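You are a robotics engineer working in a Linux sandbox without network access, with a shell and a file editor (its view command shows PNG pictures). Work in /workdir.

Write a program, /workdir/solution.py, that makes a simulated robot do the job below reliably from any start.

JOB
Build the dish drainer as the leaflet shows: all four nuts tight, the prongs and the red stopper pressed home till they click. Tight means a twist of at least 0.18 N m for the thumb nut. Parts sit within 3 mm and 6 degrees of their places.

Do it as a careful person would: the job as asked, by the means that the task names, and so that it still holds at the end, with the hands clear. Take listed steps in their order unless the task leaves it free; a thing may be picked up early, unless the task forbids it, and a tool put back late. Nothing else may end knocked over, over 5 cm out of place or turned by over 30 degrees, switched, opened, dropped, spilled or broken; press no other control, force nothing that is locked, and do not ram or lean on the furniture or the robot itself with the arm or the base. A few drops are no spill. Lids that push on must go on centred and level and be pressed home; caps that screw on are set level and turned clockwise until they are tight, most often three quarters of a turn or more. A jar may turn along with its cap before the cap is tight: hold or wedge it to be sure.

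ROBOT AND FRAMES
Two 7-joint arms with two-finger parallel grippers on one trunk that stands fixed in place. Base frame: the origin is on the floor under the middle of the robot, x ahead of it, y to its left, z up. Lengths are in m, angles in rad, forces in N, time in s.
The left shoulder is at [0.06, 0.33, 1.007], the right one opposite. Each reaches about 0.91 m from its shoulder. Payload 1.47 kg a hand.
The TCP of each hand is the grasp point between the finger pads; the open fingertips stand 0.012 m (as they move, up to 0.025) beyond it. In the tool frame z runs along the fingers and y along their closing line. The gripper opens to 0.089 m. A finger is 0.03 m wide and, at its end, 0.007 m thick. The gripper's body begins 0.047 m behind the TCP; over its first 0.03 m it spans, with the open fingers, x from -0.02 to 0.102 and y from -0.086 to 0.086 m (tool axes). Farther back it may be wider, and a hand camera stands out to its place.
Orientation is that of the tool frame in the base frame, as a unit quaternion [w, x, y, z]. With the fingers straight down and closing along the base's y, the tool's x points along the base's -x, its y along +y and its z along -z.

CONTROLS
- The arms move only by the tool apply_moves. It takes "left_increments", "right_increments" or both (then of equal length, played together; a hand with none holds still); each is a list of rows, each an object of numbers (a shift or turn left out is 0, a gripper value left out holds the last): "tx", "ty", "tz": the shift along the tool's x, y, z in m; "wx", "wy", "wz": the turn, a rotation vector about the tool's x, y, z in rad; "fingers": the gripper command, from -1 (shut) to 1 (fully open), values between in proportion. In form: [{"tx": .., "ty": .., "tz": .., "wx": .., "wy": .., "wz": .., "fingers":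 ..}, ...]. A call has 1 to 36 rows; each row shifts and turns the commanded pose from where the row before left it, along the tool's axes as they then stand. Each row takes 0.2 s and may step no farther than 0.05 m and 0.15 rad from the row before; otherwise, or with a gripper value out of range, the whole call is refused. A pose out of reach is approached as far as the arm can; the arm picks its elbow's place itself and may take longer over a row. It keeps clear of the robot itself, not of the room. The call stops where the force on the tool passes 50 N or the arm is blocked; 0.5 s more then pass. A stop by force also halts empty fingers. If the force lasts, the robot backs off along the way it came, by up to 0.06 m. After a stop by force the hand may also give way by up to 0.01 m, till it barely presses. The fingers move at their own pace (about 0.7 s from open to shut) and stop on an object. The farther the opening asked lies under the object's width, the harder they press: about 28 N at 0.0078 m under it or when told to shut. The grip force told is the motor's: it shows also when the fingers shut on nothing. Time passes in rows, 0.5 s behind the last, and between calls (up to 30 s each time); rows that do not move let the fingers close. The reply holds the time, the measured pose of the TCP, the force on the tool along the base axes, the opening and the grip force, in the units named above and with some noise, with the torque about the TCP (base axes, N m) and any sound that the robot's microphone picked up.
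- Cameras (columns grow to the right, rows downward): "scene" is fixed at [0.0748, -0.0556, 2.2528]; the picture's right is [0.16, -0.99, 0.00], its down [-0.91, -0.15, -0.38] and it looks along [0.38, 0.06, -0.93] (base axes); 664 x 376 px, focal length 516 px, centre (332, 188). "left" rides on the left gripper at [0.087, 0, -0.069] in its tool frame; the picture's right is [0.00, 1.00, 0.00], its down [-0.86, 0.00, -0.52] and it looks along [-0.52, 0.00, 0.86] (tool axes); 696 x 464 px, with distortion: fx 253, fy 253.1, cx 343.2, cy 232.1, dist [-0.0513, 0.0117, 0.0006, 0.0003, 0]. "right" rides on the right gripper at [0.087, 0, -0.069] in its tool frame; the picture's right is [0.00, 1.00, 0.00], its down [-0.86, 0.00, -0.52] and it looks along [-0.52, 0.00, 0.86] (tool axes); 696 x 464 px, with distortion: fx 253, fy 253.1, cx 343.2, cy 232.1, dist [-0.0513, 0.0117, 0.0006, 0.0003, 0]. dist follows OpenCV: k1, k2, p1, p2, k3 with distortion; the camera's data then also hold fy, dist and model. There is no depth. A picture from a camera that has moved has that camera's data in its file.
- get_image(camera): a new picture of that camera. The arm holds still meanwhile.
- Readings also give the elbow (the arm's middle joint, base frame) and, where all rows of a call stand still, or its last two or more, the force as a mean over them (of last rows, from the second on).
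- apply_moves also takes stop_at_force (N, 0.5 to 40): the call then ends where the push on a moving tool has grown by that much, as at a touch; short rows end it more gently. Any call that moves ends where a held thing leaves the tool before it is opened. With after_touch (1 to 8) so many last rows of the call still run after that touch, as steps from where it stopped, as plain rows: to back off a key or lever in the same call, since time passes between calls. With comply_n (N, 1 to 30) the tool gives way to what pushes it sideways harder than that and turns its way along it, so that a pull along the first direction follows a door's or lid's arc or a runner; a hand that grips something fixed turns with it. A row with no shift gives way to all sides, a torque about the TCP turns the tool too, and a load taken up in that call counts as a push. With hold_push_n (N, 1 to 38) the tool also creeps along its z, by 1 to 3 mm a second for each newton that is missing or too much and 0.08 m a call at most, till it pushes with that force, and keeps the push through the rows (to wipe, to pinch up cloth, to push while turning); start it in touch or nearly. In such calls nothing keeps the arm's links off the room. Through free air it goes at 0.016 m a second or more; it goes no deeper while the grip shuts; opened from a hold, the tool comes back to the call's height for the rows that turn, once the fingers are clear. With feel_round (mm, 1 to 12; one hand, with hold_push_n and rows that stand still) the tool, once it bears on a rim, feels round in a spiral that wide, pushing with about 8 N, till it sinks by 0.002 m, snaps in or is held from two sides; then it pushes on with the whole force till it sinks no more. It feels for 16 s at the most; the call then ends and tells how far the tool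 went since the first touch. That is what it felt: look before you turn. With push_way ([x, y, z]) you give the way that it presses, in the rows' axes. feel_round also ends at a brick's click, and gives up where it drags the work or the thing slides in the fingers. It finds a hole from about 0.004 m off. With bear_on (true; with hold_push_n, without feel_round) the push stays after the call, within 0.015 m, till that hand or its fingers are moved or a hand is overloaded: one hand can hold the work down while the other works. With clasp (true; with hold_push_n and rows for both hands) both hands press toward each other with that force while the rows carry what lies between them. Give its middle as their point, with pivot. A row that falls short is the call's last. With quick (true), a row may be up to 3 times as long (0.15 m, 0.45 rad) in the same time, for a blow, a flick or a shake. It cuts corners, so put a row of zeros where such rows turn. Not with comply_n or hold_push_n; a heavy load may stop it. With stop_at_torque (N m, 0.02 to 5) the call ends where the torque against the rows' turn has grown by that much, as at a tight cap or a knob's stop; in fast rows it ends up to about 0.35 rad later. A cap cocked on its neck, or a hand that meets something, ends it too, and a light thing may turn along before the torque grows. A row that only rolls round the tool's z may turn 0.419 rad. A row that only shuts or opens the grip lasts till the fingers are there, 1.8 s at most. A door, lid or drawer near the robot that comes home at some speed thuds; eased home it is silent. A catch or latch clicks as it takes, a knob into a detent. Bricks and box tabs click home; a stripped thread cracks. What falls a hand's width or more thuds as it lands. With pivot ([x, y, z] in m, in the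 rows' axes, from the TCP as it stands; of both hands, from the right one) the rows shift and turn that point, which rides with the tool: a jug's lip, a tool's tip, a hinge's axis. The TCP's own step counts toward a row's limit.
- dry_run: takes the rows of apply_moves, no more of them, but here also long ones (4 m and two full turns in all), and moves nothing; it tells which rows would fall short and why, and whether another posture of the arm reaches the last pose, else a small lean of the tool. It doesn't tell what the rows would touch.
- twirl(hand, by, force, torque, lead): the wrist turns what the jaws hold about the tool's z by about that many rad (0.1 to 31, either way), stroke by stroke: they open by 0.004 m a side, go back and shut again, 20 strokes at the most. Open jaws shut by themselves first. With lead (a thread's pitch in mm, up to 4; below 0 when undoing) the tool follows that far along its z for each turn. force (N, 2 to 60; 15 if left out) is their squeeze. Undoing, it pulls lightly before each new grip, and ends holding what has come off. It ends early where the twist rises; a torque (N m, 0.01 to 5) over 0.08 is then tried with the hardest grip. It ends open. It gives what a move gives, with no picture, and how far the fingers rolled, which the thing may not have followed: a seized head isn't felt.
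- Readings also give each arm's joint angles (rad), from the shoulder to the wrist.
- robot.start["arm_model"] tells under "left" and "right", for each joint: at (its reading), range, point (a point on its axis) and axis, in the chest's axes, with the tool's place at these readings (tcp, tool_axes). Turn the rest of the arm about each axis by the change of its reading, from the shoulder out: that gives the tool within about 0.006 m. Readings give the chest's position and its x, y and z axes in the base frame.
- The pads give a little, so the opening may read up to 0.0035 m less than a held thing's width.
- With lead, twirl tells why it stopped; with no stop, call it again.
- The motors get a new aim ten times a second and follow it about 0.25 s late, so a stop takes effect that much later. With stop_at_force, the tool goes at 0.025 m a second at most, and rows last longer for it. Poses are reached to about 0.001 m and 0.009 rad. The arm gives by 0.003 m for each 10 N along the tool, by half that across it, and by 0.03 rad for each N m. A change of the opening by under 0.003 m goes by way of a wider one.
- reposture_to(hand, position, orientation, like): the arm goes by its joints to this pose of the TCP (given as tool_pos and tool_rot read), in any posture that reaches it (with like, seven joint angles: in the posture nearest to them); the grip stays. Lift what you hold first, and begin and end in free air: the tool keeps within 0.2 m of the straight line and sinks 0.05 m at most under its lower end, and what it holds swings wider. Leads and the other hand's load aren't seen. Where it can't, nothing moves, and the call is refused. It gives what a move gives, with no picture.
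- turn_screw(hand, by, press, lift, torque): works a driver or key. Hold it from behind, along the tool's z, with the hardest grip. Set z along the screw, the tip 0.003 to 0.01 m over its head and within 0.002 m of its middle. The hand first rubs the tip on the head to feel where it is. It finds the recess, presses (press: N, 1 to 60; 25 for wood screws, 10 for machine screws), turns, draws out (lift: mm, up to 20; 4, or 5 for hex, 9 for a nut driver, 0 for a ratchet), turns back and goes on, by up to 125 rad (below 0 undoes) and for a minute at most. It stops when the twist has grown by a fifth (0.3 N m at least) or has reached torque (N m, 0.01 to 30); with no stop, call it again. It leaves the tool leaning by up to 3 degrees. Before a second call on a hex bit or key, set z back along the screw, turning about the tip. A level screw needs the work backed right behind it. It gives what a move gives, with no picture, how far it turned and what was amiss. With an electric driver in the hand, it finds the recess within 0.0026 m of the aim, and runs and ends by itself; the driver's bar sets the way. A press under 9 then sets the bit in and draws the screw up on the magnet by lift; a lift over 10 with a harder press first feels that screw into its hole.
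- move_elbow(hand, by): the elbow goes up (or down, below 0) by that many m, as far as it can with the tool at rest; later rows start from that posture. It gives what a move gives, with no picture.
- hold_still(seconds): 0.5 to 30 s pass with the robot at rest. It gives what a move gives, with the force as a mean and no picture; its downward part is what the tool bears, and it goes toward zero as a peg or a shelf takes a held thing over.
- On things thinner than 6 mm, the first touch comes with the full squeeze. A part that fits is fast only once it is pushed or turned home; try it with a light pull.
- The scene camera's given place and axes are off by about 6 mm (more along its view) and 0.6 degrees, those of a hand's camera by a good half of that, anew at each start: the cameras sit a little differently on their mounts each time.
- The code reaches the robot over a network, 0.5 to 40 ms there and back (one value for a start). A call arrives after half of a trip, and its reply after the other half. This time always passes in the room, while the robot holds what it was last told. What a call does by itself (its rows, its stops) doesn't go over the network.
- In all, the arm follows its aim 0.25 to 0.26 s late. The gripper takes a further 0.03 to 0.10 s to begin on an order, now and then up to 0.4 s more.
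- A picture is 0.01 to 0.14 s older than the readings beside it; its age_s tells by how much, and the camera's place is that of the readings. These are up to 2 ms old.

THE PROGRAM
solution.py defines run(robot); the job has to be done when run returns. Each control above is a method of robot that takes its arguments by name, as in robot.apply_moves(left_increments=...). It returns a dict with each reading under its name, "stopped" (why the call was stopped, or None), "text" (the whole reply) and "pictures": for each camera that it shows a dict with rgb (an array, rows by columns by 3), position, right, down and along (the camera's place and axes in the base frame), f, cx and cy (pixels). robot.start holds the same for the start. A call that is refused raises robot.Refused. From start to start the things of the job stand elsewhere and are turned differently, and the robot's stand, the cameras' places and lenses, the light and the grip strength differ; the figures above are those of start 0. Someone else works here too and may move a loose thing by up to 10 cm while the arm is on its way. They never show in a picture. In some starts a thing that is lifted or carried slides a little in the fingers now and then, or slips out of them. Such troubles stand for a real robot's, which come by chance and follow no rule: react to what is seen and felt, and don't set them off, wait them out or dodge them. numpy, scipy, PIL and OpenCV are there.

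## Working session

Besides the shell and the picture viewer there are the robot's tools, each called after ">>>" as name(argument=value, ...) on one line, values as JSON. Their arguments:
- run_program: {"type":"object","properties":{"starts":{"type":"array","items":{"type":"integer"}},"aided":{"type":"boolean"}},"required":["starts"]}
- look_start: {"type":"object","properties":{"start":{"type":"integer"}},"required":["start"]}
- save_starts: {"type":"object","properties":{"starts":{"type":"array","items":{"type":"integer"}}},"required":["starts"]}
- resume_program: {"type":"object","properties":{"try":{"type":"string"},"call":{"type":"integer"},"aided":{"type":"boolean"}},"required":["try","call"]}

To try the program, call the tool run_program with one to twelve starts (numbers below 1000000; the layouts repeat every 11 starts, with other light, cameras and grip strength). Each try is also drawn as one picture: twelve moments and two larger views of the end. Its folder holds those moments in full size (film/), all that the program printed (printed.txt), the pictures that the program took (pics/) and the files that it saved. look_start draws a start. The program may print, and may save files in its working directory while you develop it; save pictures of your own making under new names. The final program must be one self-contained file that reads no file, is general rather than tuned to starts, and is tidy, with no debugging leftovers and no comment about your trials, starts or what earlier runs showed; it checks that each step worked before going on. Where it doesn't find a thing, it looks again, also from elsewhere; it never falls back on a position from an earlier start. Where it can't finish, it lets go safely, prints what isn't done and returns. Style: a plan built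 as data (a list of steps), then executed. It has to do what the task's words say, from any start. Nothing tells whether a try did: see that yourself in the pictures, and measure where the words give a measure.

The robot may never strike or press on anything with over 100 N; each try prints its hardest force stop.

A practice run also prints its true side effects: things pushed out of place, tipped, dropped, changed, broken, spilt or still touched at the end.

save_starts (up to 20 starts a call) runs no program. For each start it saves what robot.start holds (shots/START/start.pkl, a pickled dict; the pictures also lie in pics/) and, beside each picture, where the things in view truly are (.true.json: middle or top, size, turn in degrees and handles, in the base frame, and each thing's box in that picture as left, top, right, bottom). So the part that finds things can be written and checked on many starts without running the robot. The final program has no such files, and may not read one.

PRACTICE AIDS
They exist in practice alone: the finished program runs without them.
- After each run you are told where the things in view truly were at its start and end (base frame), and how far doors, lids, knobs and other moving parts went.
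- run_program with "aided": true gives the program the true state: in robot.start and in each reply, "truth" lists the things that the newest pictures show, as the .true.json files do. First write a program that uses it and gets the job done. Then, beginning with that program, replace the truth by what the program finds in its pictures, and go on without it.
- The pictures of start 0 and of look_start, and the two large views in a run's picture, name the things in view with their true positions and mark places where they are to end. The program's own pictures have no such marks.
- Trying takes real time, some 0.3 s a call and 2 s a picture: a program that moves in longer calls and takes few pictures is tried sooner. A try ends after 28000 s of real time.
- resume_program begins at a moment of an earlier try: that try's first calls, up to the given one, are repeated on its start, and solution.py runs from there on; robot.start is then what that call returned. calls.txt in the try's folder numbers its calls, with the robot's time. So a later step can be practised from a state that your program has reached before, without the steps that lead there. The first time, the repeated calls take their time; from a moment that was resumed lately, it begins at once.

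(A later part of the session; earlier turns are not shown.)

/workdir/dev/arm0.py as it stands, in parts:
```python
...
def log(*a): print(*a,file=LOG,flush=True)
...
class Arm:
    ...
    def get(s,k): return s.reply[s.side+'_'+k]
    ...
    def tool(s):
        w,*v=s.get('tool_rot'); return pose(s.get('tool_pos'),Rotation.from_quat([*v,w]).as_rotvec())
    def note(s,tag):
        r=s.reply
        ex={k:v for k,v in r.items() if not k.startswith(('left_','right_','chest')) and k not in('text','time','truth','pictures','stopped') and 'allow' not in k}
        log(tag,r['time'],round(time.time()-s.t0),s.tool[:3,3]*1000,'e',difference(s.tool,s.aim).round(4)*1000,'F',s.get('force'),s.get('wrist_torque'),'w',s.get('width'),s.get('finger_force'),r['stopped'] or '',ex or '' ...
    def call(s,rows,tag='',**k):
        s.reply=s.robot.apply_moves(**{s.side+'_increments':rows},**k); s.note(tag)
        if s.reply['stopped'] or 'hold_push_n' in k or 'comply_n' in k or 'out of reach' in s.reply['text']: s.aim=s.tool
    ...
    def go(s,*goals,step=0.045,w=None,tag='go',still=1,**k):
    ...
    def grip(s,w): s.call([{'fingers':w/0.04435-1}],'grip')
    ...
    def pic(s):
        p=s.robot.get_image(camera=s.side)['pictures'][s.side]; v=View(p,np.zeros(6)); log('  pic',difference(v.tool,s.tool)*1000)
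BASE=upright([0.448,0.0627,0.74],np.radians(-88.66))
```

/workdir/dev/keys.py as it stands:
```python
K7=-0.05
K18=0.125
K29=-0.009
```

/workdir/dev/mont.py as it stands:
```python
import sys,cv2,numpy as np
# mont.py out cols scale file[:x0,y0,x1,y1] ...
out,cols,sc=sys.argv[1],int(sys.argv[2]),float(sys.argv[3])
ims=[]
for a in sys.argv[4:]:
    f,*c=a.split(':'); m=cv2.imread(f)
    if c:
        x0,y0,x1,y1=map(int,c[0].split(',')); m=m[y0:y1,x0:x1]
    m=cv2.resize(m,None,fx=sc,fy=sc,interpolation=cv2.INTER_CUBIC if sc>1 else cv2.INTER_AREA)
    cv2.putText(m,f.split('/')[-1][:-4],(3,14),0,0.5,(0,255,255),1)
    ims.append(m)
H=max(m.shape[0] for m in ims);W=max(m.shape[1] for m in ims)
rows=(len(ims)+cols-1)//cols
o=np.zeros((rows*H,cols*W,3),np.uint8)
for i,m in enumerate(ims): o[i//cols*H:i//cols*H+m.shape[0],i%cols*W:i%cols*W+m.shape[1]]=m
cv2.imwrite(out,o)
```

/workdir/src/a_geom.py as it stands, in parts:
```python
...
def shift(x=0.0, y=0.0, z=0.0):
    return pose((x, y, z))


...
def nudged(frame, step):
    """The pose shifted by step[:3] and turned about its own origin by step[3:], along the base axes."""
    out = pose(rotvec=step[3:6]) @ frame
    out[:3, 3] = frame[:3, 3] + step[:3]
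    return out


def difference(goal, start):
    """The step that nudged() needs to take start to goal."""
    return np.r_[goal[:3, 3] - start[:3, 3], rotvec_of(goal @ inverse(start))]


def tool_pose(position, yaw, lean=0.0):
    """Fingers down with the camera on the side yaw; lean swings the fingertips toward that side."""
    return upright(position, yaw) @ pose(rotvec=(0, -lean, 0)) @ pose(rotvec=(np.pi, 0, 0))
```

```bash
cd /workdir; cat runs/006_start7/log.txt | tr -s ' '
```

```text
go 3.1 3 [ 350.6 -401.4 1051.1] e [ 0.6 -1.4 1.1 4.2 -1.6 1.5] F [0.0, 0.4, -0.3] [-0.02, -0.02, 0.01] w 0.0888 0.1 
go 8.5 9 [394.2 300.2 889.9] e [-0.2 -0.2 -1.1 2. 0. 1. ] F [-0.1, -0.3, -0.6] [-0.02, -0.01, -0.02] w 0.0447 0.1 
go 9.6 10 [394.9 299.9 800.7] e [ 0.5 -0.5 -0.3 2. 0. -1. ] F [-0.1, 0.7, -0.6] [0.02, 0.0, 0.01] w 0.0447 0.1 
 pic [-0.14 0.38 0.08 0.11 2.02 -0.37]
go 10.9 14 [395. 300.4 771. ] e [ 0.6 0. 0. 2. 0. -1. ] F [-0.4, -0.3, 0.2] [0.02, -0.02, -0.01] w 0.0447 0.0 
fine 11.6 14 [394. 300.2 771.2] e [ 0.2 -0.2 0.2 4. -2. -2. ] F [0.1, 0.0, 0.2] [0.0, 0.01, 0.0] w 0.0447 0.0 
fine 12.3 15 [393.9 300.2 771.2] e [-0.3 -0.4 0.4 6. -4. -3. ] F [-0.2, -0.2, 0.0] [0.02, 0.05, 0.02] w 0.0447 0.1 
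grip 13.4 17 [393.9 300.9 770.3] e [-0.3 0.3 -0.5 -2. 0. 3. ] F [0.8, 0.4, -0.3] [0.0, -0.02, 0.02] w 0.0225 28.0 
 pic [ 0.16 0.12 0.24 -0.15 2.98 -1.92]
go 14.8 22 [393.2 301.3 889.1] e [-1. 0.7 -1.7 -2. 2. 3. ] F [0.4, -0.3, 0.0] [0.0, 0.03, 0.01] w 0.0225 27.5 
 pic [-0.06 0.61 0.17 -0.32 1.34 -1.93]
go 18.3 32 [418.7 97.8 818.9] e [-0.5 -0.2 -0.1 -1.4 -1.4 2.1] F [-0.8, 0.3, -0.9] [0.0, 0.0, 0.01] w 0.0225 27.3 
fine 19.0 34 [418.7 97.8 819.1] e [-0.9 -0.5 0. -1.4 -4.3 4.1] F [0.3, -0.3, -0.7] [-0.02, 0.01, -0.03] w 0.0225 28.2 
fine 19.7 35 [420. 98.1 819.2] e [-0.1 -0.4 0.2 -2.9 2.8 -2.3] F [-1.3, 0.7, -0.4] [0.0, -0.03, -0.02] w 0.0225 27.8 
fine 20.4 36 [418.8 99. 818.7] e [-0.5 0.6 -0.1 -4.3 1.4 -0.2] F [0.6, 0.1, -1.3] [0.02, 0.01, -0.01] w 0.0225 27.8 
 pic [0.4 0.38 0.02 1.56 2.15 0.44]
down 23.6 46 [419.7 98.9 786. ] e [ 0.4 0.5 4.2 -4.3 1.4 -0.2] F [-0.2, -0.2, 1.3] [-0.07, 0.01, -0.03] w 0.0225 27.9 stopped in row 14 (left hand): the force on the tool changed by as much as was asked; the commanded pose now lies on the row's line, as far along as the tool got {'stopped in row 14 (left hand)': "the force on the tool changed by as much as was asked; the commanded pose now lies on the row's line, as far along as the tool got"}
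 pic [0.28 0.47 0.11 1.44 2.45 0.48]
grip 24.6 49 [419.7 98.9 785.9] e [ 0. 0. -0.1 -1.4 1.4 -0. ] F [-0.3, 0.1, 0.8] [0.03, 0.0, 0.0] w 0.0455 0.1 
go 25.9 50 [421.1 99. 885.4] e [ 1.4 0.1 -0.6 0. -0. -0. ] F [-0.2, 0.2, -0.2] [-0.01, 0.0, 0.05] w 0.0455 0.1 
 pic [ 0.52 0.36 -0. 1.34 2.08 0.25]
go 28.2 55 [361. 410.5 910.5] e [-1.4 -2.9 -0.5 -1.7 1.1 1.8] F [-0.3, -0.6, 0.6] [0.05, 0.0, 0.0] w 0.0502 0.1 
go 29.5 57 [362.5 411.3 799.1] e [ 0.1 -2.1 -1.9 -1.7 1.1 -1. ] F [0.6, -0.5, 0.1] [0.0, -0.01, 0.03] w 0.0502 0.1 
 pic [0.32 0.26 0.07 2.09 3.09 0.13]
go 30.8 60 [361.9 412. 769.4] e [-0.5 -1.4 -1.6 -1.7 1.1 -1. ] F [-0.8, -0.2, 0.9] [-0.01, 0.03, -0.02] w 0.0502 0.0 
fine 31.6 61 [362.6 414.5 771.6] e [-0.3 -0.3 -1. -1.7 1.1 -1.9] F [0.7, 0.8, -0.5] [0.01, 0.02, 0.0] w 0.0502 0.1 
fine 32.2 63 [361.9 413.2 771.4] e [-0.8 -0.5 -0.6 -3.3 2.3 -2.9] F [1.0, -0.3, -0.7] [0.01, 0.03, 0.0] w 0.0502 0.1 
grip 33.4 64 [361.9 413.2 771.4] e [-0.8 -0.5 -0.6 -3.3 2.3 -2.9] F [-0.3, 0.1, -0.2] [0.0, 0.0, 0.01] w 0.0253 27.7 
 pic [ 0.29 0.59 0.28 2.45 2.47 -0.22]
go 34.9 69 [363.6 413.3 911.3] e [ 0.9 -0.4 -0.7 -3.3 2.3 -2.9] F [-0.3, -0.4, 0.4] [0.02, 0.03, 0.02] w 0.0253 27.9 
 pic [ 0.19 0.61 0.31 2.77 2.45 -0.15]
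go 39.4 78 [416.6 207.3 818.7] e [ 0. -0.7 -0.3 0. -0. -5.6] F [-0.2, -0.3, -0.5] [-0.02, -0.02, 0.01] w 0.0253 27.3 
fine 40.1 80 [416.3 208.7 818.7] e [-0.3 -0. -0.6 -0. -0. -2.3] F [0.8, -1.1, 0.1] [0.0, -0.01, 0.0] w 0.0253 27.8 
fine 40.8 81 [417.5 208.7 819.8] e [ 0.6 0.7 0.2 -0. -0. 1. ] F [0.2, 0.4, -0.6] [-0.01, 0.03, 0.0] w 0.0253 28.1 
fine 41.5 82 [416.5 207.6 818.6] e [ 0.5 0.3 -0.2 -0.9 1.8 4.4] F [-0.1, -0.7, -0.7] [0.03, 0.03, -0.01] w 0.0253 28.1 
 pic [ 0.07 0.18 0.21 0.22 1.38 -0.62]
down 43.8 88 [416.8 207.4 807.8] e [ 0.8 0.1 9. -2.6 -3.6 4.4] F [-0.2, 0.9, 0.2] [-0.03, -0.1, 0.05] w 0.0248 27.9 stopped in row 8 (left hand): the force on the tool changed by as much as was asked; the commanded pose now lies on the row's line, as far along as the tool got {'stopped in row 8 (left hand)': "the force on the tool changed by as much as was asked; the commanded pose now lies on the row's line, as far along as the tool got"}
 pic [ 0.18 0.45 -0.21 0.26 4.05 -0.25]
still 44.9 92 [416.7 207.4 807.8] e [-0.1 0. 0. 0. -0. -0. ] F [2.3, -0.3, -1.0] [-0.05, -0.08, 0.0] w 0.0248 28.0 
turn 46.1 95 [416.7 207.4 807.6] e [ -0.1 0. -0.2 4.6 -3.2 -1206.6] F [3.4, 0.4, 1.2] [-0.02, 0.04, 0.02] w 0.0248 28.1 
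turn 47.3 98 [416.7 207.4 807.4] e [ 0. 0. -0.2 2. -0.1 -1204.1] F [2.0, 1.6, 2.1] [0.04, 0.04, 0.05] w 0.0248 28.0 
turn 48.5 102 [416.9 207.4 807.1] e [ 0.2 0. -0.3 2.6 -1.5 -1197.8] F [2.1, 1.8, 5.6] [0.02, 0.04, 0.0] w 0.0248 27.9 
 pic [ 0.31 0.45 -0.18 0.43 1.29 -1.92]
twirl 95.8 172 [416.8 207.9 805.4] e [ -0.1 0.5 -1.7 11.8 2.9 562.7] F [-0.2, -0.6, -0.4] [-0.01, -0.02, 0.02] w 0.0379 0.0 {'fingers rolled': 12.008, 'strokes': 5}
0.001]
right_force: [0.5, -1.0, -0.7]
right_mean force: [0.09, 0.2, 0.1]
right_wrist_torque: [0.0, 0.01, 0.01]
right_width: 0.0888
right_finger_force: 0.1
right_joint angles: [0.065, -0.641, -0.223, 2.349, -0.133, 1.421, -1.6]
right_elbow: [-0.0733, -0.35, 1.2737]
chest position: [-0.0, 0.0002, 1.007]
chest axes: [[1.0, 0.0, 0.0], [0.0, 1.0, 0.0], [0.0, 0.0, 1.0]]
fingers rolled: 12.008
strokes: 5
 pic [ 0.44 0.25 -0.2 0.48 1.63 -1.44]
twirl 143.9 236 [416.4 208.1 803.4] e [ -0.5 0.7 -3.7 16.4 -13.3 1124.2] F [-0.5, -0.2, 0.2] [0.03, -0.05, -0.01] w 0.0379 0.0 {'fingers rolled': 12.008, 'strokes': 5}
01]
right_force: [0.6, -0.2, -0.3]
right_mean force: [-0.03, 0.14, 0.03]
right_wrist_torque: [0.0, 0.02, 0.01]
right_width: 0.0888
right_finger_force: 0.0
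right_joint angles: [0.065, -0.641, -0.223, 2.349, -0.133, 1.421, -1.6]
right_elbow: [-0.0733, -0.35, 1.2737]
chest position: [-0.0, 0.0002, 1.007]
chest axes: [[1.0, 0.0, 0.0], [0.0, 1.0, 0.0], [0.0, 0.0, 1.0]]
fingers rolled: 12.008
strokes: 5
 pic [ 0.64 0.64 -0.09 0.84 2.09 -2.3 ]
twirl 191.9 308 [416.2 207.9 802.1] e [ -0.7 0.5 -5. 8.6 -17.2 1015.3] F [-0.2, 0.7, -0.3] [-0.01, 0.0, 0.01] w 0.0379 0.1 the twist at the wrist rose to the torque asked for {'fingers rolled': 10.175, 'strokes': 5}
9, -0.03]
right_wrist_torque: [0.0, -0.01, -0.02]
right_width: 0.0888
right_finger_force: 0.1
right_joint angles: [0.065, -0.641, -0.223, 2.349, -0.133, 1.421, -1.6]
right_elbow: [-0.0733, -0.35, 1.2737]
chest position: [-0.0, 0.0002, 1.007]
chest axes: [[1.0, 0.0, 0.0], [0.0, 1.0, 0.0], [0.0, 0.0, 1.0]]
fingers rolled: 10.175
strokes: 5
stopped: the twist at the wrist rose to the torque asked for
 pic [ 0.24 0.36 -0.1 0.16 0.59 -0. ]
grip 192.9 311 [416.3 207.9 802.1] e [0.1 0. 0. 0. 0. 0. ] F [-0.1, -0.3, -0.2] [0.03, 0.0, 0.02] w 0.05 0.0 
go 193.8 312 [415.1 207.7 832. ] e [-1.1 -0.2 -0.1 -0. 0. -0. ] F [0.1, -0.4, 0.1] [0.03, -0.01, 0.03] w 0.05 0.1 
 pic [ 0.1 0.44 -0.12 -0.16 0.19 -0.34]
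grip 194.9 315 [415.1 207.6 832. ] e [-1.1 -0.3 -0.1 -0. 0. -0. ] F [-0.2, -0.6, 0.2] [-0.01, 0.04, -0.02] w 0.0 23.1 
touchnut 197.4 318 [416.4 208.5 816.5] e [ 0.2 0.6 24.4 -1.5 -1.4 -0. ] F [0.8, 0.2, 0.5] [-0.01, -0.01, 0.0] w 0.0 22.6 stopped in row 10 (left hand): the force on the tool changed by as much as was asked; the commanded pose now lies on the row's line, as far along as the tool got {'stopped in row 10 (left hand)': "the force on the tool changed by as much as was asked; the commanded pose now lies on the row's line, as far along as the tool got"}
go 198.5 319 [416.4 208.1 896.8] e [ 0. -0.4 0.3 -1.5 -1.4 -0. ] F [0.6, -0.4, -1.0] [0.02, 0.01, 0.02] w 0.0 22.6 
```

```bash
cd /workdir; for s in 18 29; do echo == $s; grep -v -e '^  pic' -e '^fine' runs/006_start$s/log.txt | tr -s ' ' | sed -E "s/ e \[[^]]*\]//; s/stopped in row ([0-9]+) \([a-z ]*\): the force on the tool changed[^{]*/STOP /; s/'stopped in row[^\"]*\"[^\"]*\"//" | awk '!/^go/ || /stop|STOP|\{/' | cut -c1-260; done
```

```text
== 18
grip 12.9 29 [423.7 493.3 815.1] F [0.7, 0.1, -0.1] [0.02, 0.02, 0.02] w 0.016 27.1 
down 20.7 57 [360.2 178.9 832.1] F [0.5, -0.5, 0.2] [0.02, 0.0, -0.03] w 0.016 27.4 STOP {}
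feel 23.9 69 [358.9 180.3 819.1] F [-1.2, 0.9, 0.8] [0.0, 0.01, 0.02] w 0.016 27.9 stopped in row 3 (left hand): it sank and bears again, or is held from two sides; the commanded pose is now the measured one {'the left tool went since the first touch': [-0.002
press 25.1 73 [358.9 180.3 819.1] F [-1.5, 1.4, 2.6] [0.05, 0.02, 0.01] w 0.016 28.1 
press 26.2 75 [359. 180.3 819.1] F [-2.4, 2.1, 4.9] [0.0, 0.05, 0.03] w 0.016 27.9 
press 27.3 77 [359. 180.2 819.1] F [-3.8, 5.5, 11.3] [0.09, 0.09, -0.05] w 0.016 28.1 
press 28.5 79 [359.1 180.3 819.1] F [-8.2, 4.3, 15.6] [0.1, 0.19, 0.03] w 0.016 27.9 
press 29.6 81 [359.1 180.2 819.1] F [-9.6, 4.4, 19.7] [0.12, 0.21, 0.02] w 0.016 27.6 
press 30.8 84 [359.2 180.2 819.1] F [-10.8, 5.6, 24.6] [0.14, 0.23, 0.02] w 0.016 27.2 
press 31.9 86 [359.3 180.2 819.1] F [-13.1, 6.7, 27.6] [0.13, 0.26, 0.04] w 0.016 27.3 
press 33.0 88 [359.4 180. 818.7] F [-12.3, 10.2, 30.9] [0.22, 0.25, 0.03] w 0.016 28.2 
grip 34.9 94 [359. 180.1 818.7] F [0.3, -0.7, 0.1] [-0.01, -0.01, 0.02] w 0.0398 0.1 
table 41.4 117 [280.5 79.2 764.5] F [-0.4, -0.9, 0.1] [-0.01, 0.0, 0.01] w 0.0 22.9 STOP {}
still 42.5 119 [280.4 79.3 764.5] F [0.4, -0.4, 0.7] [-0.01, -0.05, -0.04] w 0.0 22.5 
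table 45.9 125 [279.7 80.6 765.3] F [0.1, -0.5, 0.3] [0.03, -0.04, -0.01] w 0.0247 0.1 STOP {}
still 47.0 126 [279.7 80.6 765.3] F [-0.7, -0.3, 0.7] [-0.01, -0.01, 0.02] w 0.0247 0.0 
table 50.7 133 [280.6 78.7 762.1] F [0.5, -0.4, 0.7] [-0.03, 0.01, 0.02] w 0.0551 0.0 STOP {}
still 51.9 134 [280.5 78.8 762.1] F [1.0, 0.5, 0.0] [-0.04, 0.01, 0.01] w 0.0551 0.2 
table 56.5 141 [279.3 80.9 752.7] F [0.5, -0.2, 0.2] [0.02, 0.0, -0.01] w 0.0878 0.1 STOP {}
still 57.7 142 [279.3 80.9 752.7] F [-0.5, -0.1, 0.0] [-0.01, 0.0, 0.02] w 0.0878 0.3 
grip 64.6 158 [330.9 61.5 773.8] F [-2.8, 0.4, -0.2] [0.32, 0.05, 0.14] w 0.0038 26.4 
drag 66.0 163 [311.5 59.8 773.7] F [3.4, 0.1, 0.3] [-0.47, -0.03, 0.15] w 0.0038 26.2 
drag 67.4 166 [290.9 61.3 773.7] F [4.5, -0.5, -0.6] [0.27, -0.1, 0.11] w 0.0038 26.2 
drag 68.7 169 [271.1 60.5 774. ] F [4.2, 1.5, -0.2] [-0.28, -0.08, 0.12] w 0.0038 25.9 
drag 69.9 171 [251.7 61.2 773.8] F [2.9, 0.2, 0.4] [-0.48, -0.1, 0.12] w 0.0038 26.4 
grip 71.2 173 [251.7 61.2 773.7] F [0.2, -0.5, 0.5] [0.0, 0.04, 0.01] w 0.0248 0.0 
== 29
grip 14.1 20 [ 222.8 -234.9 768.6] F [-0.5, -0.7, 1.2] [-0.01, -0.01, 0.04] w 0.0238 27.3 stopped in row 1 (right hand): the force on the tool passed its limit at 50 N (the readings are from after the stop); the commanded pose is now the measured one {'stops s
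go 15.7 24 [ 224.1 -235.9 919.9] F [0.3, 0.5, -0.2] [0.01, -0.02, 0.0] w 0.0238 27.6 {'stops so far': '1, the hardest at 50 N'}
go 19.2 32 [365.7 -63.7 784.2] F [-0.1, 0.7, 1.6] [-0.02, -0.01, 0.02] w 0.0238 27.6 {'stops so far': '1, the hardest at 50 N'}
down 21.1 37 [364.4 -67.7 784.3] F [-0.2, 0.7, 0.6] [0.03, 0.0, 0.03] w 0.0238 28.1 STOP {'stops so far': '1, the hardest at 50 N', }
press 22.2 40 [364.7 -68.1 784.3] F [-1.9, 0.3, 3.3] [0.01, 0.06, 0.0] w 0.0238 28.3 {'stops so far': '1, the hardest at 50 N'}
press 23.3 42 [364.7 -68.4 783.8] F [-0.9, 0.0, 6.8] [0.06, 0.03, 0.03] w 0.0238 27.2 {'stops so far': '1, the hardest at 50 N'}
press 24.5 44 [364.7 -68.4 783.8] F [-2.2, -1.9, 9.0] [0.06, 0.0, 0.01] w 0.0238 28.0 {'stops so far': '1, the hardest at 50 N'}
press 25.6 47 [364.8 -68.6 783.8] F [-3.5, -1.2, 12.3] [0.08, 0.06, 0.01] w 0.0238 28.2 {'stops so far': '1, the hardest at 50 N'}
press 26.7 49 [365. -68.7 783.7] F [-4.8, -3.1, 17.3] [0.06, 0.07, 0.01] w 0.0238 27.5 {'stops so far': '1, the hardest at 50 N'}
press 27.8 51 [365. -68.7 783.4] F [-6.3, -7.8, 23.4] [0.0, 0.16, 0.02] w 0.0238 28.2 {'stops so far': '1, the hardest at 50 N'}
press 28.9 53 [365.6 -68.5 782.3] F [-6.3, -6.5, 23.8] [0.02, 0.14, 0.02] w 0.0238 28.1 {'stops so far': '1, the hardest at 50 N'}
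press 30.1 55 [365.7 -68.3 782.3] F [-3.9, -6.2, 24.4] [0.06, 0.1, 0.03] w 0.0238 27.6 {'stops so far': '1, the hardest at 50 N'}
grip 31.4 59 [366.1 -68.2 782.6] F [0.1, 0.1, 0.4] [-0.02, -0.01, 0.03] w 0.0398 0.2 {'stops so far': '1, the hardest at 50 N'}
go 32.3 60 [366. -68.6 802.8] F [0.9, 0.2, -0.6] [0.04, 0.0, -0.01] w 0.0398 0.1 {'stops so far': '1, the hardest at 50 N'}
go 33.7 63 [365.7 -66.8 910.3] F [0.1, 0.3, -0.2] [-0.02, -0.01, -0.01] w 0.0398 0.1 {'stops so far': '1, the hardest at 50 N'}
go 36.8 67 [ 469.7 -165.1 901.1] F [0.1, -0.1, -0.5] [0.02, 0.01, 0.0] w 0.0252 0.0 {'stops so far': '1, the hardest at 50 N'}
go 37.7 68 [ 468.1 -164.8 869.3] F [0.0, 0.1, 0.7] [0.01, 0.0, 0.0] w 0.0252 0.0 {'stops so far': '1, the hardest at 50 N'}
go 39.1 71 [ 468.8 -164.4 839.6] F [0.3, 0.2, -0.3] [0.03, -0.01, -0.03] w 0.0252 0.0 {'stops so far': '1, the hardest at 50 N'}
grip 41.6 74 [ 469.6 -163. 840. ] F [-0.2, 0.3, 0.3] [-0.05, 0.0, 0.03] w 0.0047 26.3 {'stops so far': '1, the hardest at 50 N'}
go 42.8 78 [ 471.7 -163.1 902.1] F [-0.1, 0.1, -0.8] [0.02, 0.01, -0.02] w 0.0047 25.7 {'stops so far': '1, the hardest at 50 N'}
go 43.8 82 [ 471.4 -163.3 931.3] F [-0.4, 0.2, -0.1] [-0.02, 0.03, 0.03] w 0.0047 25.6 {'stops so far': '1, the hardest at 50 N'}
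go 45.1 84 [ 471.5 -162.5 930.5] F [0.6, -0.5, -0.9] [0.04, -0.02, 0.02] w 0.0047 25.4 {'stops so far': '1, the hardest at 50 N'}
go 46.4 88 [ 470.7 -162.2 930.3] F [0.6, 0.6, 0.2] [-0.01, 0.03, -0.05] w 0.0047 26.0 {'stops so far': '1, the hardest at 50 N'}
go 47.6 91 [ 470.2 -160.2 860.3] F [0.1, 0.3, -0.2] [0.02, -0.01, 0.04] w 0.0047 26.6 {'stops so far': '1, the hardest at 50 N'}
hoopback 50.7 97 [ 470.1 -162.7 839.7] F [-0.4, 0.9, -0.5] [0.0, 0.01, 0.03] w 0.0047 25.8 STOP {'stops so far': '1, the hardest at 50 N', }
grip 51.7 101 [ 470.1 -162.7 839.7] F [-0.4, -0.4, 0.4] [0.04, 0.01, -0.04] w 0.0249 0.1 {'stops so far': '1, the hardest at 50 N'}
go 52.8 103 [ 469.7 -164. 901.1] F [0.3, 0.3, -1.0] [0.0, -0.02, 0.06] w 0.0249 0.1 {'stops so far': '1, the hardest at 50 N'}
go 53.9 105 [ 517. -202.4 882.6] F [-0.9, -0.1, 0.2] [-0.01, -0.02, 0.02] w 0.0249 0.1 {'stops so far': '1, the hardest at 50 N'}
go 54.8 106 [ 516.4 -202.7 855.3] F [0.2, -0.4, 0.0] [-0.03, -0.02, 0.0] w 0.0249 0.2 {'stops so far': '1, the hardest at 50 N'}
go 56.2 109 [ 514.1 -200.7 824.5] F [-0.5, -0.6, 0.8] [0.01, -0.01, 0.0] w 0.0249 0.1 {'stops so far': '1, the hardest at 50 N'}
grip 58.8 113 [ 516.1 -203.3 824.9] F [-0.6, -2.8, 0.9] [-0.15, -0.02, -0.08] w 0.0047 26.5 {'stops so far': '1, the hardest at 50 N'}
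go 59.9 117 [ 516.1 -200.6 885.3] F [0.5, 0.8, 1.1] [-0.01, 0.01, -0.02] w 0.0047 25.9 {'stops so far': '1, the hardest at 50 N'}
go 60.9 121 [ 515. -200.7 845.5] F [0.5, -0.4, -0.5] [-0.03, 0.0, -0.01] w 0.0047 26.5 {'stops so far': '1, the hardest at 50 N'}
hoopback 62.7 124 [ 515.8 -200.7 835.9] F [0.0, 0.6, 0.3] [0.03, -0.01, -0.01] w 0.0047 26.6 STOP {'stops so far': '1, the hardest at 50 N', }
grip 63.7 128 [ 516.3 -201.8 835.7] F [0.4, -1.0, 0.4] [-0.04, -0.03, 0.0] w 0.0249 0.0 {'stops so far': '1, the hardest at 50 N'}
go 65.0 130 [ 515.2 -202.8 936.7] F [0.7, 0.2, -0.4] [0.01, -0.01, -0.01] w 0.0249 0.2 {'stops so far': '1, the hardest at 50 N'}
go 67.9 134 [ 529.7 -444.9 948.3] F [-0.3, 0.7, -0.4] [0.0, 0.0, 0.02] w 0.0757 0.1 {'stops so far': '1, the hardest at 50 N'}
go 69.3 137 [ 529. -441.4 850.1] F [0.0, -0.5, 0.3] [0.0, -0.02, -0.01] w 0.0757 0.1 {'stops so far': '1, the hardest at 50 N'}
go 70.6 141 [ 528.7 -443. 820.1] F [0.1, 0.3, 0.1] [-0.02, 0.0, 0.0] w 0.0757 0.0 {'stops so far': '1, the hardest at 50 N'}
grip 73.7 145 [ 528.8 -443.1 820.2] F [0.7, -0.2, -0.3] [-0.01, 0.0, -0.02] w 0.0539 28.1 {'stops so far': '1, the hardest at 50 N'}
go 75.0 151 [ 529.8 -443.8 951.3] F [-0.5, 0.3, -0.3] [0.01, 0.0, 0.0] w 0.0539 27.4 {'stops so far': '1, the hardest at 50 N'}
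go 78.2 159 [523.1 -60.9 838.2] F [-0.5, -0.4, -0.6] [0.04, -0.02, -0.01] w 0.0539 27.7 {'stops so far': '1, the hardest at 50 N'}
down 82.1 167 [523.5 -63.5 828.5] F [-0.6, 0.4, 0.0] [0.03, 0.0, 0.0] w 0.0539 27.7 STOP {'stops so far': '1, the hardest at 50 N', }
grip 83.1 170 [523.5 -63.6 828.5] F [-0.3, 0.1, 0.1] [0.0, 0.06, 0.0] w 0.0755 0.1 {'stops so far': '1, the hardest at 50 N'}
go 84.4 171 [520.5 -64.3 931. ] F [0.3, -0.6, 0.8] [-0.02, 0.01, 0.0] w 0.0755 0.0 {'stops so far': '1, the hardest at 50 N'}
```

```bash
cd /workdir; python3 dev/mont.py tmp/a.png 6 0.62 $(ls runs/006_start29/pics/*_right.png | tail -n +2 | sed 's/$/:150,60,550,440/'); python3 dev/mont.py tmp/b.png 6 0.62 $(ls runs/006_start7/pics/*_left.png runs/006_start18/pics/*_left.png | grep -v 000_ | sed 's/$/:150,60,550,440/')
```

```text
(no output)
```

View /workdir/tmp/a.png

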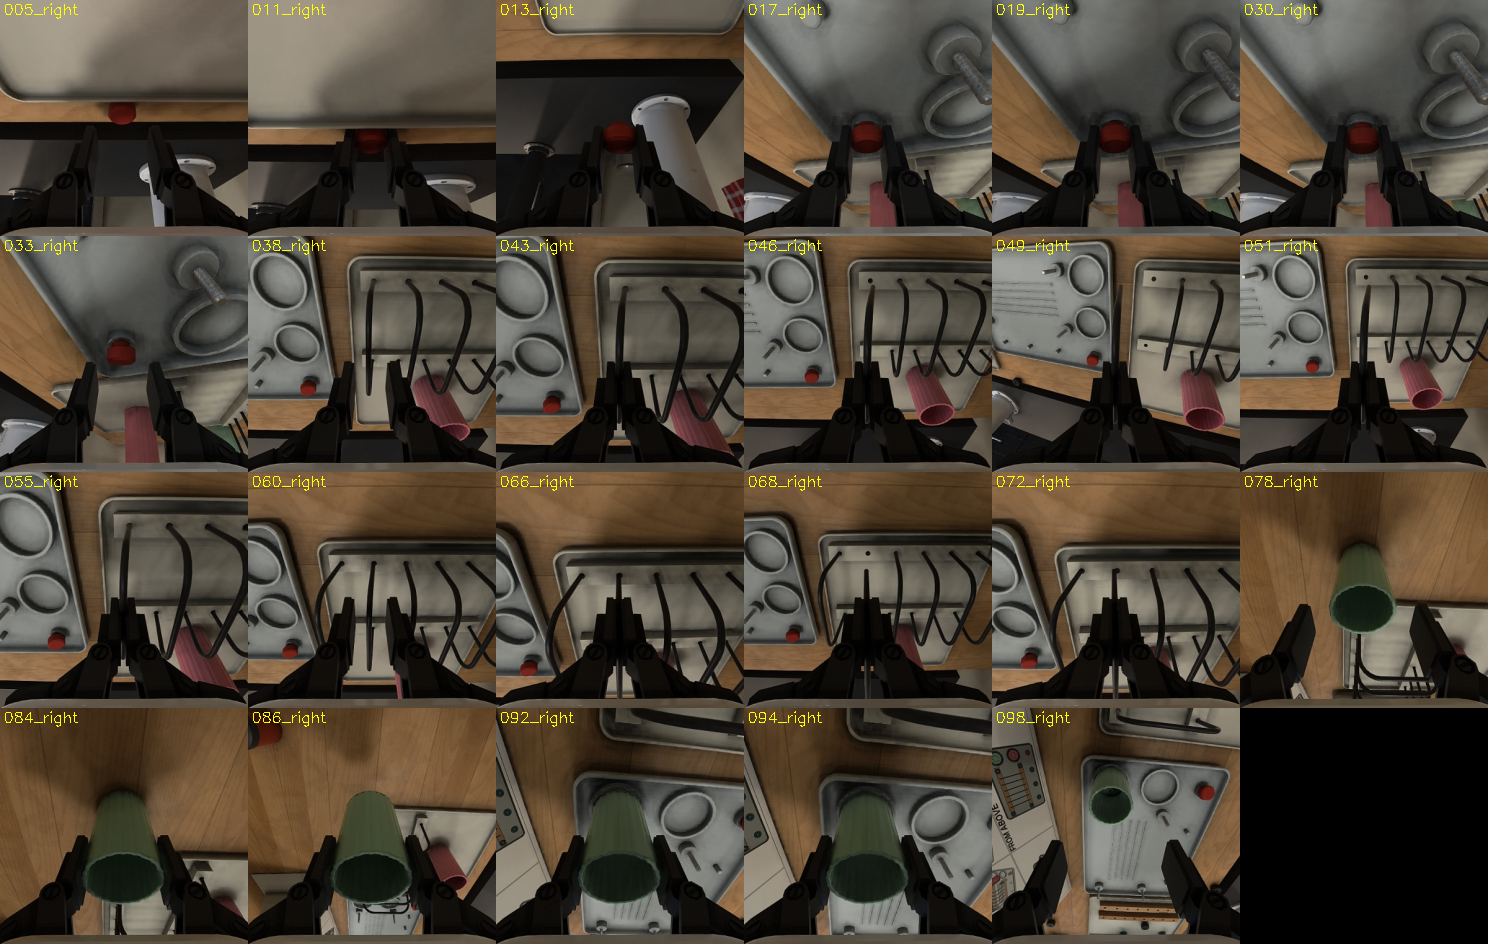

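View /workdir/tmp/b.png

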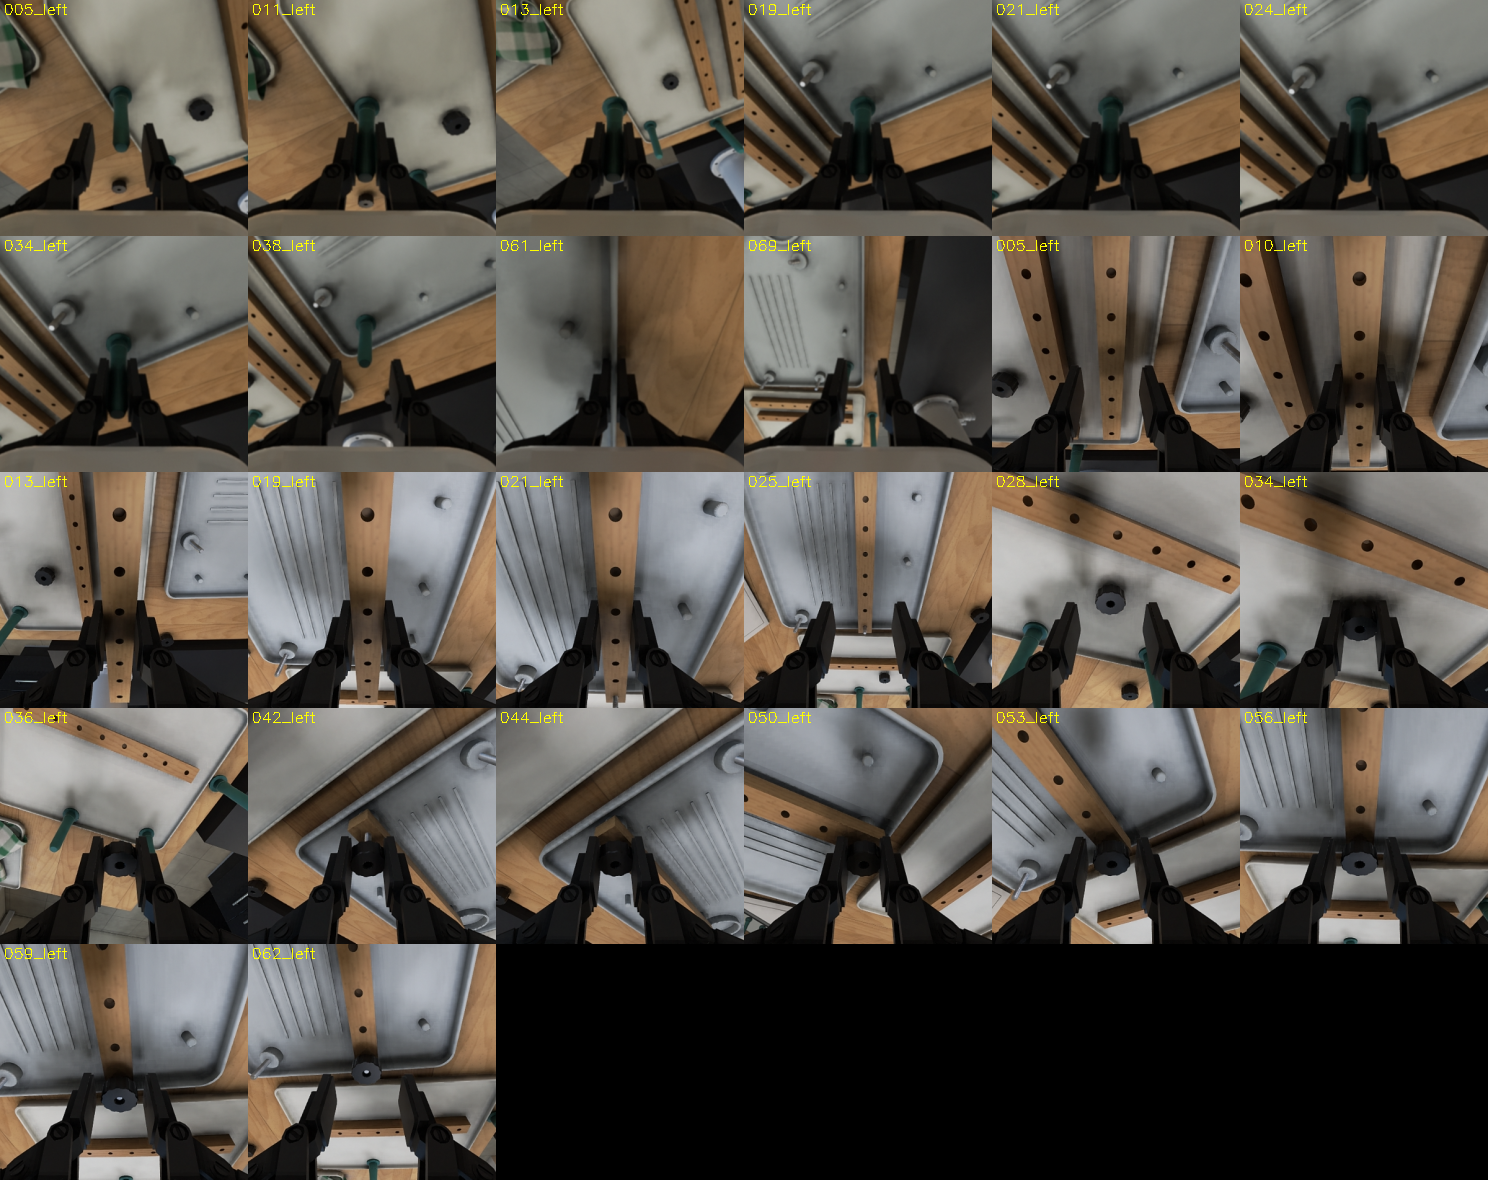

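```bash
cd /workdir; grep feel runs/006_start18/log.txt | cut -c250-700; cd dev; python3 - <<'E'
s=open('arm0.py').read()
s=s.replace("and 'allow' not in k}","and 'allow' not in k and not k.startswith('stop')}").replace("r['stopped'] or ''","(r['stopped'] or '')[:75]")
s=s.replace("""    def dz(""","""    def creep(s,T):
        s.go(shift(z=0.012)@T,tag='go')
        for h in (0.008,0.005,0.0025,0):
            e=difference(T,s.tool); e[2]+=h; e[:2]*=0.8*(h<0.007); e[3:]*=0.8*(h<0.007)
            s.go(nudged(s.aim,e),tag='go',still=0); log('creep',difference(s.tool,T)*1000)
    def dz(""")
open('arm0.py','w').write(s)
E
cat > e5.py <<'E'
def run(robot):
    L,R=Arm(robot,'left'),Arm(robot,'right')
    key=robot.start['pictures']['scene']['position'][0]
    try:
        {K7:expA,K29:expB,K18:expC}[round(float(key),3)](robot,L,R)
    except Exception:
        import traceback; log(traceback.format_exc())
def pick(A,T,w,h=0.12,shut=0):
    A.go(shift(z=h)@T,w=w); A.creep(T); A.grip(shut); A.dz(h)
def pre(robot,L,R):
    R.go(tool_pose([0.35,-0.4,1.05],1.5))
    pick(L,tool_pose([0.3944,0.3004,0.744+0.028],0.001),0.045)
    T=BASE@tool_pose([-0.036,-0.028,0.049+0.028+0.002],0)
    L.go(shift(z=0.05)@T); L.creep(T)
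    L.dz(-0.037,stop_at_force=5,step=0.003,tag='down')
    L.grip(0.045); L.dz(0.1)
    pick(L,tool_pose([0.3624,0.4134,0.744+0.028],-1.2),0.05,0.14)
    T=BASE@tool_pose([-0.146,-0.028,0.049+0.028+0.002],np.pi/2+2.0)
    L.go(shift(z=0.1)@T); L.creep(T)
    L.dz(-0.02,stop_at_force=4,step=0.002,tag='down')
    if L.tool[2,3]>0.813: L.call([{}]*3,'feel',hold_push_n=6,feel_round=4)
F=lambda w:w/0.04435-1
def expA(robot,L,R,grip=0.0,lead=0.0008):
    pre(robot,L,R)
    for i in range(12):
        L.call([{'wz':0.41,'tz':lead*0.41/6.283}]*11,'turn',stop_at_torque=0.1)
        if L.reply['stopped']: break
        L.call([{'fingers':F(0.036)}]+[{'wz':-0.41}]*11+[{},{'fingers':F(grip)}],'back')
    L.call([{}]*3,'still'); L.pic()
    L.call([{'fingers':F(0.036)}]+[{'wz':-0.41}]*2+[{},{'fingers':F(0)}],'back')
    for i in range(10): L.call([{'wz':0.02 if i<6 else 0.1},{}],'tight')
    L.pic(); L.grip(0.04); L.aim=L.tool; L.dz(0.05)
def expC(robot,L,R): expA(robot,L,R,0.023,0.001)
def expB(robot,L,R):
    L.go(tool_pose([0.35,0.4,1.05],-1.5))
    pick(R,tool_pose([0.2235,-0.235,0.74+0.008],0.0,-0.25)@shift(z=-0.023),0.04,0.15); R.pic()
    T=BASE@tool_pose([0.127,-0.086,0.016+0.008+0.002],np.pi/2+1.3,-0.25)@shift(z=-0.023)
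    R.go(shift(z=0.14)@T); R.creep(T); R.pic()
    R.dz(-0.01,stop_at_force=4,step=0.002,tag='down')
    R.call([{}]*3,'feel',hold_push_n=12,feel_round=4,push_way=(-R.aim[2,:3]).tolist()); R.pic()
    R.grip(0.04); R.dz(0.03); R.pic()
    T=BASE@tool_pose([0.127,-0.086,0.016+0.04],np.pi/2+1.3)
    R.go(T,w=0,still=3); R.dz(-0.02,stop_at_force=4,step=0.002,tag='down')
    for i in range(8):
        R.dz(-0.0015,tag='press',still=2)
        if R.get('force')[2]>32: break
    R.dz(0.04,w=0.05); R.pic(); R.dz(0.1)
    pick(R,tool_pose([0.47,-0.163,0.832+0.012],0.0),0.02,0.06)
    R.go(tool_pose([0.28,-0.05,0.90],0.0)); R.grip(0.04); R.dz(0.05); R.pic()
    R.go(tool_pose([0.35,-0.4,1.0],0))
    pick(L,tool_pose([0.4235,0.4935,0.744+0.07],-0.5),0.04,0.12)
    T=BASE@tool_pose([-0.12,-0.086,0.021+0.07+0.002],np.pi/2-0.5)
    L.go(shift(z=0.1)@T); L.creep(T)
    L.dz(-0.025,stop_at_force=3,step=0.002,tag='down')
    if L.tool[2,3]>0.74+0.021+0.07-0.002:
        L.call([{}]*3,'feel',hold_push_n=3,feel_round=4)
    for i in range(5): L.dz(-0.0015,tag='press',still=2)
    L.aim=L.tool
    for i in range(6): L.dz(0.002,tag='pull',still=2)
    L.grip(0.04); L.dz(0.06)
E
cat ../src/a_geom.py ../src/b_view.py arm0.py keys.py e5.py > ../solution.py
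```

```text
'the left tool went since the first touch': [-0.0023, 0.002, -0.0125], 'heard': 'snap', 'stopped in row 3 (left hand)': 'it sank and bears again, or is held from two sides; the commanded pose is now the measured one'}
```

>>> run_program(starts=[7,18,29])

```text
start 7: the program ran to its end; ended at 120 s after 66 calls; force stops 0; side effects: none; picture: runs/007_start7/film.png
truly, at the start (base frame, m): drainer base middle [0.448, 0.062, 0.764], turned -89.0 degrees; beech rail middle [0.395, 0.3, 0.752], turned 0.0 degrees; beech rail middle [0.395, 0.355, 0.752], turned 0.0 degrees; plate hoop middle [0.47, -0.166, 0.791], turned -90.0 degrees; plate hoop middle [0.47, -0.205, 0.791], turned -90.0 degrees; plate hoop middle [0.47, -0.243, 0.791], turned -90.0 degrees; plate hoop middle [0.47, -0.281, 0.791], turned -90.0 degrees; plate hoop middle [0.47, -0.318, 0.791], turned -90.0 degrees; plate hoop middle [0.47, -0.356, 0.791], turned -90.0 degrees; cutlery cup middle [0.529, -0.443, 0.784], turned 177.0 degrees; cutlery cup middle [0.352, -0.269, 0.788], turned -169.0 degrees; thumb nut middle [0.363, 0.413, 0.752], turned -44.0 degrees; thumb nut middle [0.675, 0.434, 0.748], turned 108.0 degrees; thumb nut middle [0.21, 0.205, 0.748], turned -88.0 degrees; thumb nut middle [0.265, 0.582, 0.748], turned -57.0 degrees; glass prong middle [0.219, 0.353, 0.783], turned -17.0 degrees
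truly, at the end (base frame, m): drainer base middle [0.448, 0.063, 0.764], turned -89.0 degrees; beech rail middle [0.419, 0.098, 0.768], turned -89.0 degrees; beech rail middle [0.395, 0.355, 0.752], turned 0.0 degrees; plate hoop middle [0.47, -0.166, 0.791], turned -90.0 degrees; plate hoop middle [0.47, -0.205, 0.791], turned -90.0 degrees; plate hoop middle [0.47, -0.243, 0.791], turned -90.0 degrees; plate hoop middle [0.47, -0.281, 0.791], turned -90.0 degrees; plate hoop middle [0.47, -0.318, 0.791], turned -90.0 degrees; plate hoop middle [0.47, -0.356, 0.791], turned -90.0 degrees; cutlery cup middle [0.529, -0.443, 0.784], turned 177.0 degrees; cutlery cup middle [0.352, -0.269, 0.788], turned -169.0 degrees; thumb nut middle [0.416, 0.208, 0.784], turned 114.0 degrees; thumb nut middle [0.675, 0.434, 0.748], turned 108.0 degrees; thumb nut middle [0.21, 0.205, 0.748], turned -88.0 degrees; thumb nut middle [0.265, 0.582, 0.748], turned -57.0 degrees; glass prong middle [0.219, 0.353, 0.783], turned -17.0 degrees

start 18: the program ran to its end; ended at 169 s after 74 calls; force stops 0; side effects: none; picture: runs/007_start18/film.png
truly, at the start (base frame, m): drainer base middle [0.448, 0.062, 0.764], turned -89.0 degrees; beech rail middle [0.395, 0.3, 0.752], turned 0.0 degrees; beech rail middle [0.395, 0.355, 0.752], turned 0.0 degrees; plate hoop middle [0.47, -0.166, 0.791], turned -90.0 degrees; plate hoop middle [0.47, -0.205, 0.791], turned -90.0 degrees; plate hoop middle [0.47, -0.243, 0.791], turned -90.0 degrees; plate hoop middle [0.47, -0.281, 0.791], turned -90.0 degrees; plate hoop middle [0.47, -0.318, 0.791], turned -90.0 degrees; plate hoop middle [0.47, -0.356, 0.791], turned -90.0 degrees; cutlery cup middle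 [0.529, -0.443, 0.784], turned 177.0 degrees; cutlery cup middle [0.352, -0.269, 0.788], turned -169.0 degrees; thumb nut middle [0.363, 0.413, 0.752], turned -44.0 degrees; thumb nut middle [0.675, 0.434, 0.748], turned 108.0 degrees; thumb nut middle [0.21, 0.205, 0.748], turned -88.0 degrees; thumb nut middle [0.265, 0.582, 0.748], turned -57.0 degrees; glass prong middle [0.219, 0.353, 0.783], turned -17.0 degrees
truly, at the end (base frame, m): drainer base middle [0.472, 0.065, 0.764], turned -96.0 degrees; beech rail middle [0.448, 0.104, 0.768], turned -96.0 degrees; beech rail middle [0.395, 0.355, 0.752], turned 0.0 degrees; plate hoop middle [0.47, -0.166, 0.791], turned -90.0 degrees; plate hoop middle [0.47, -0.205, 0.791], turned -90.0 degrees; plate hoop middle [0.47, -0.243, 0.791], turned -90.0 degrees; plate hoop middle [0.47, -0.281, 0.791], turned -90.0 degrees; plate hoop middle [0.47, -0.318, 0.791], turned -90.0 degrees; plate hoop middle [0.47, -0.356, 0.791], turned -90.0 degrees; cutlery cup middle [0.529, -0.443, 0.784], turned 177.0 degrees; cutlery cup middle [0.352, -0.269, 0.788], turned -169.0 degrees; thumb nut middle [0.441, 0.443, 0.752], turned -30.0 degrees; thumb nut middle [0.675, 0.434, 0.748], turned 108.0 degrees; thumb nut middle [0.265, 0.582, 0.748], turned -57.0 degrees; glass prong middle [0.424, 0.493, 0.787], turned 125.0 degrees; glass prong middle [0.283, 0.483, 0.787], turned 21.0 degrees

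start 29: the program ran to its end; ended at 107 s after 77 calls; force stops 1, the hardest at 57 N; side effects: dr hoop1 is still touched; picture: runs/007_start29/film.png
truly, at the start (base frame, m): drainer base middle [0.448, 0.062, 0.764], turned -89.0 degrees; beech rail middle [0.395, 0.3, 0.752], turned 0.0 degrees; beech rail middle [0.395, 0.355, 0.752], turned 0.0 degrees; plate hoop middle [0.47, -0.167, 0.791], turned -90.0 degrees; plate hoop middle [0.47, -0.205, 0.791], turned -90.0 degrees; plate hoop middle [0.47, -0.243, 0.791], turned -90.0 degrees; plate hoop middle [0.47, -0.281, 0.791], turned -90.0 degrees; plate hoop middle [0.47, -0.319, 0.791], turned -90.0 degrees; plate hoop middle [0.47, -0.357, 0.791], turned -90.0 degrees; cutlery cup middle [0.529, -0.443, 0.784], turned 177.0 degrees; cutlery cup middle [0.352, -0.269, 0.788], turned -169.0 degrees; thumb nut middle [0.363, 0.413, 0.752], turned -44.0 degrees; thumb nut middle [0.675, 0.434, 0.748], turned 108.0 degrees; thumb nut middle [0.21, 0.205, 0.748], turned -88.0 degrees; thumb nut middle [0.266, 0.582, 0.748], turned -57.0 degrees; glass prong middle [0.219, 0.353, 0.783], turned -17.0 degrees
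truly, at the end (base frame, m): drainer base middle [0.447, 0.063, 0.764], turned -89.0 degrees; beech rail middle [0.395, 0.3, 0.752], turned 0.0 degrees; beech rail middle [0.395, 0.355, 0.752], turned 0.0 degrees; plate hoop middle [0.189, 0.128, 0.742], turned 89.0 degrees; plate hoop middle [0.47, -0.205, 0.791], turned -90.0 degrees; plate hoop middle [0.47, -0.243, 0.791], turned -90.0 degrees; plate hoop middle [0.47, -0.281, 0.791], turned -90.0 degrees; plate hoop middle [0.47, -0.318, 0.791], turned -90.0 degrees; plate hoop middle [0.47, -0.356, 0.791], turned -90.0 degrees; cutlery cup middle [0.529, -0.443, 0.784], turned 177.0 degrees; cutlery cup middle [0.351, -0.269, 0.788], turned -167.0 degrees; thumb nut middle [0.363, 0.413, 0.752], turned -44.0 degrees; thumb nut middle [0.675, 0.434, 0.748], turned 108.0 degrees; thumb nut middle [0.21, 0.205, 0.748], turned -88.0 degrees; thumb nut middle [0.266, 0.582, 0.748], turned -57.0 degrees; glass prong middle [0.219, 0.353, 0.783], turned -17.0 degrees
```

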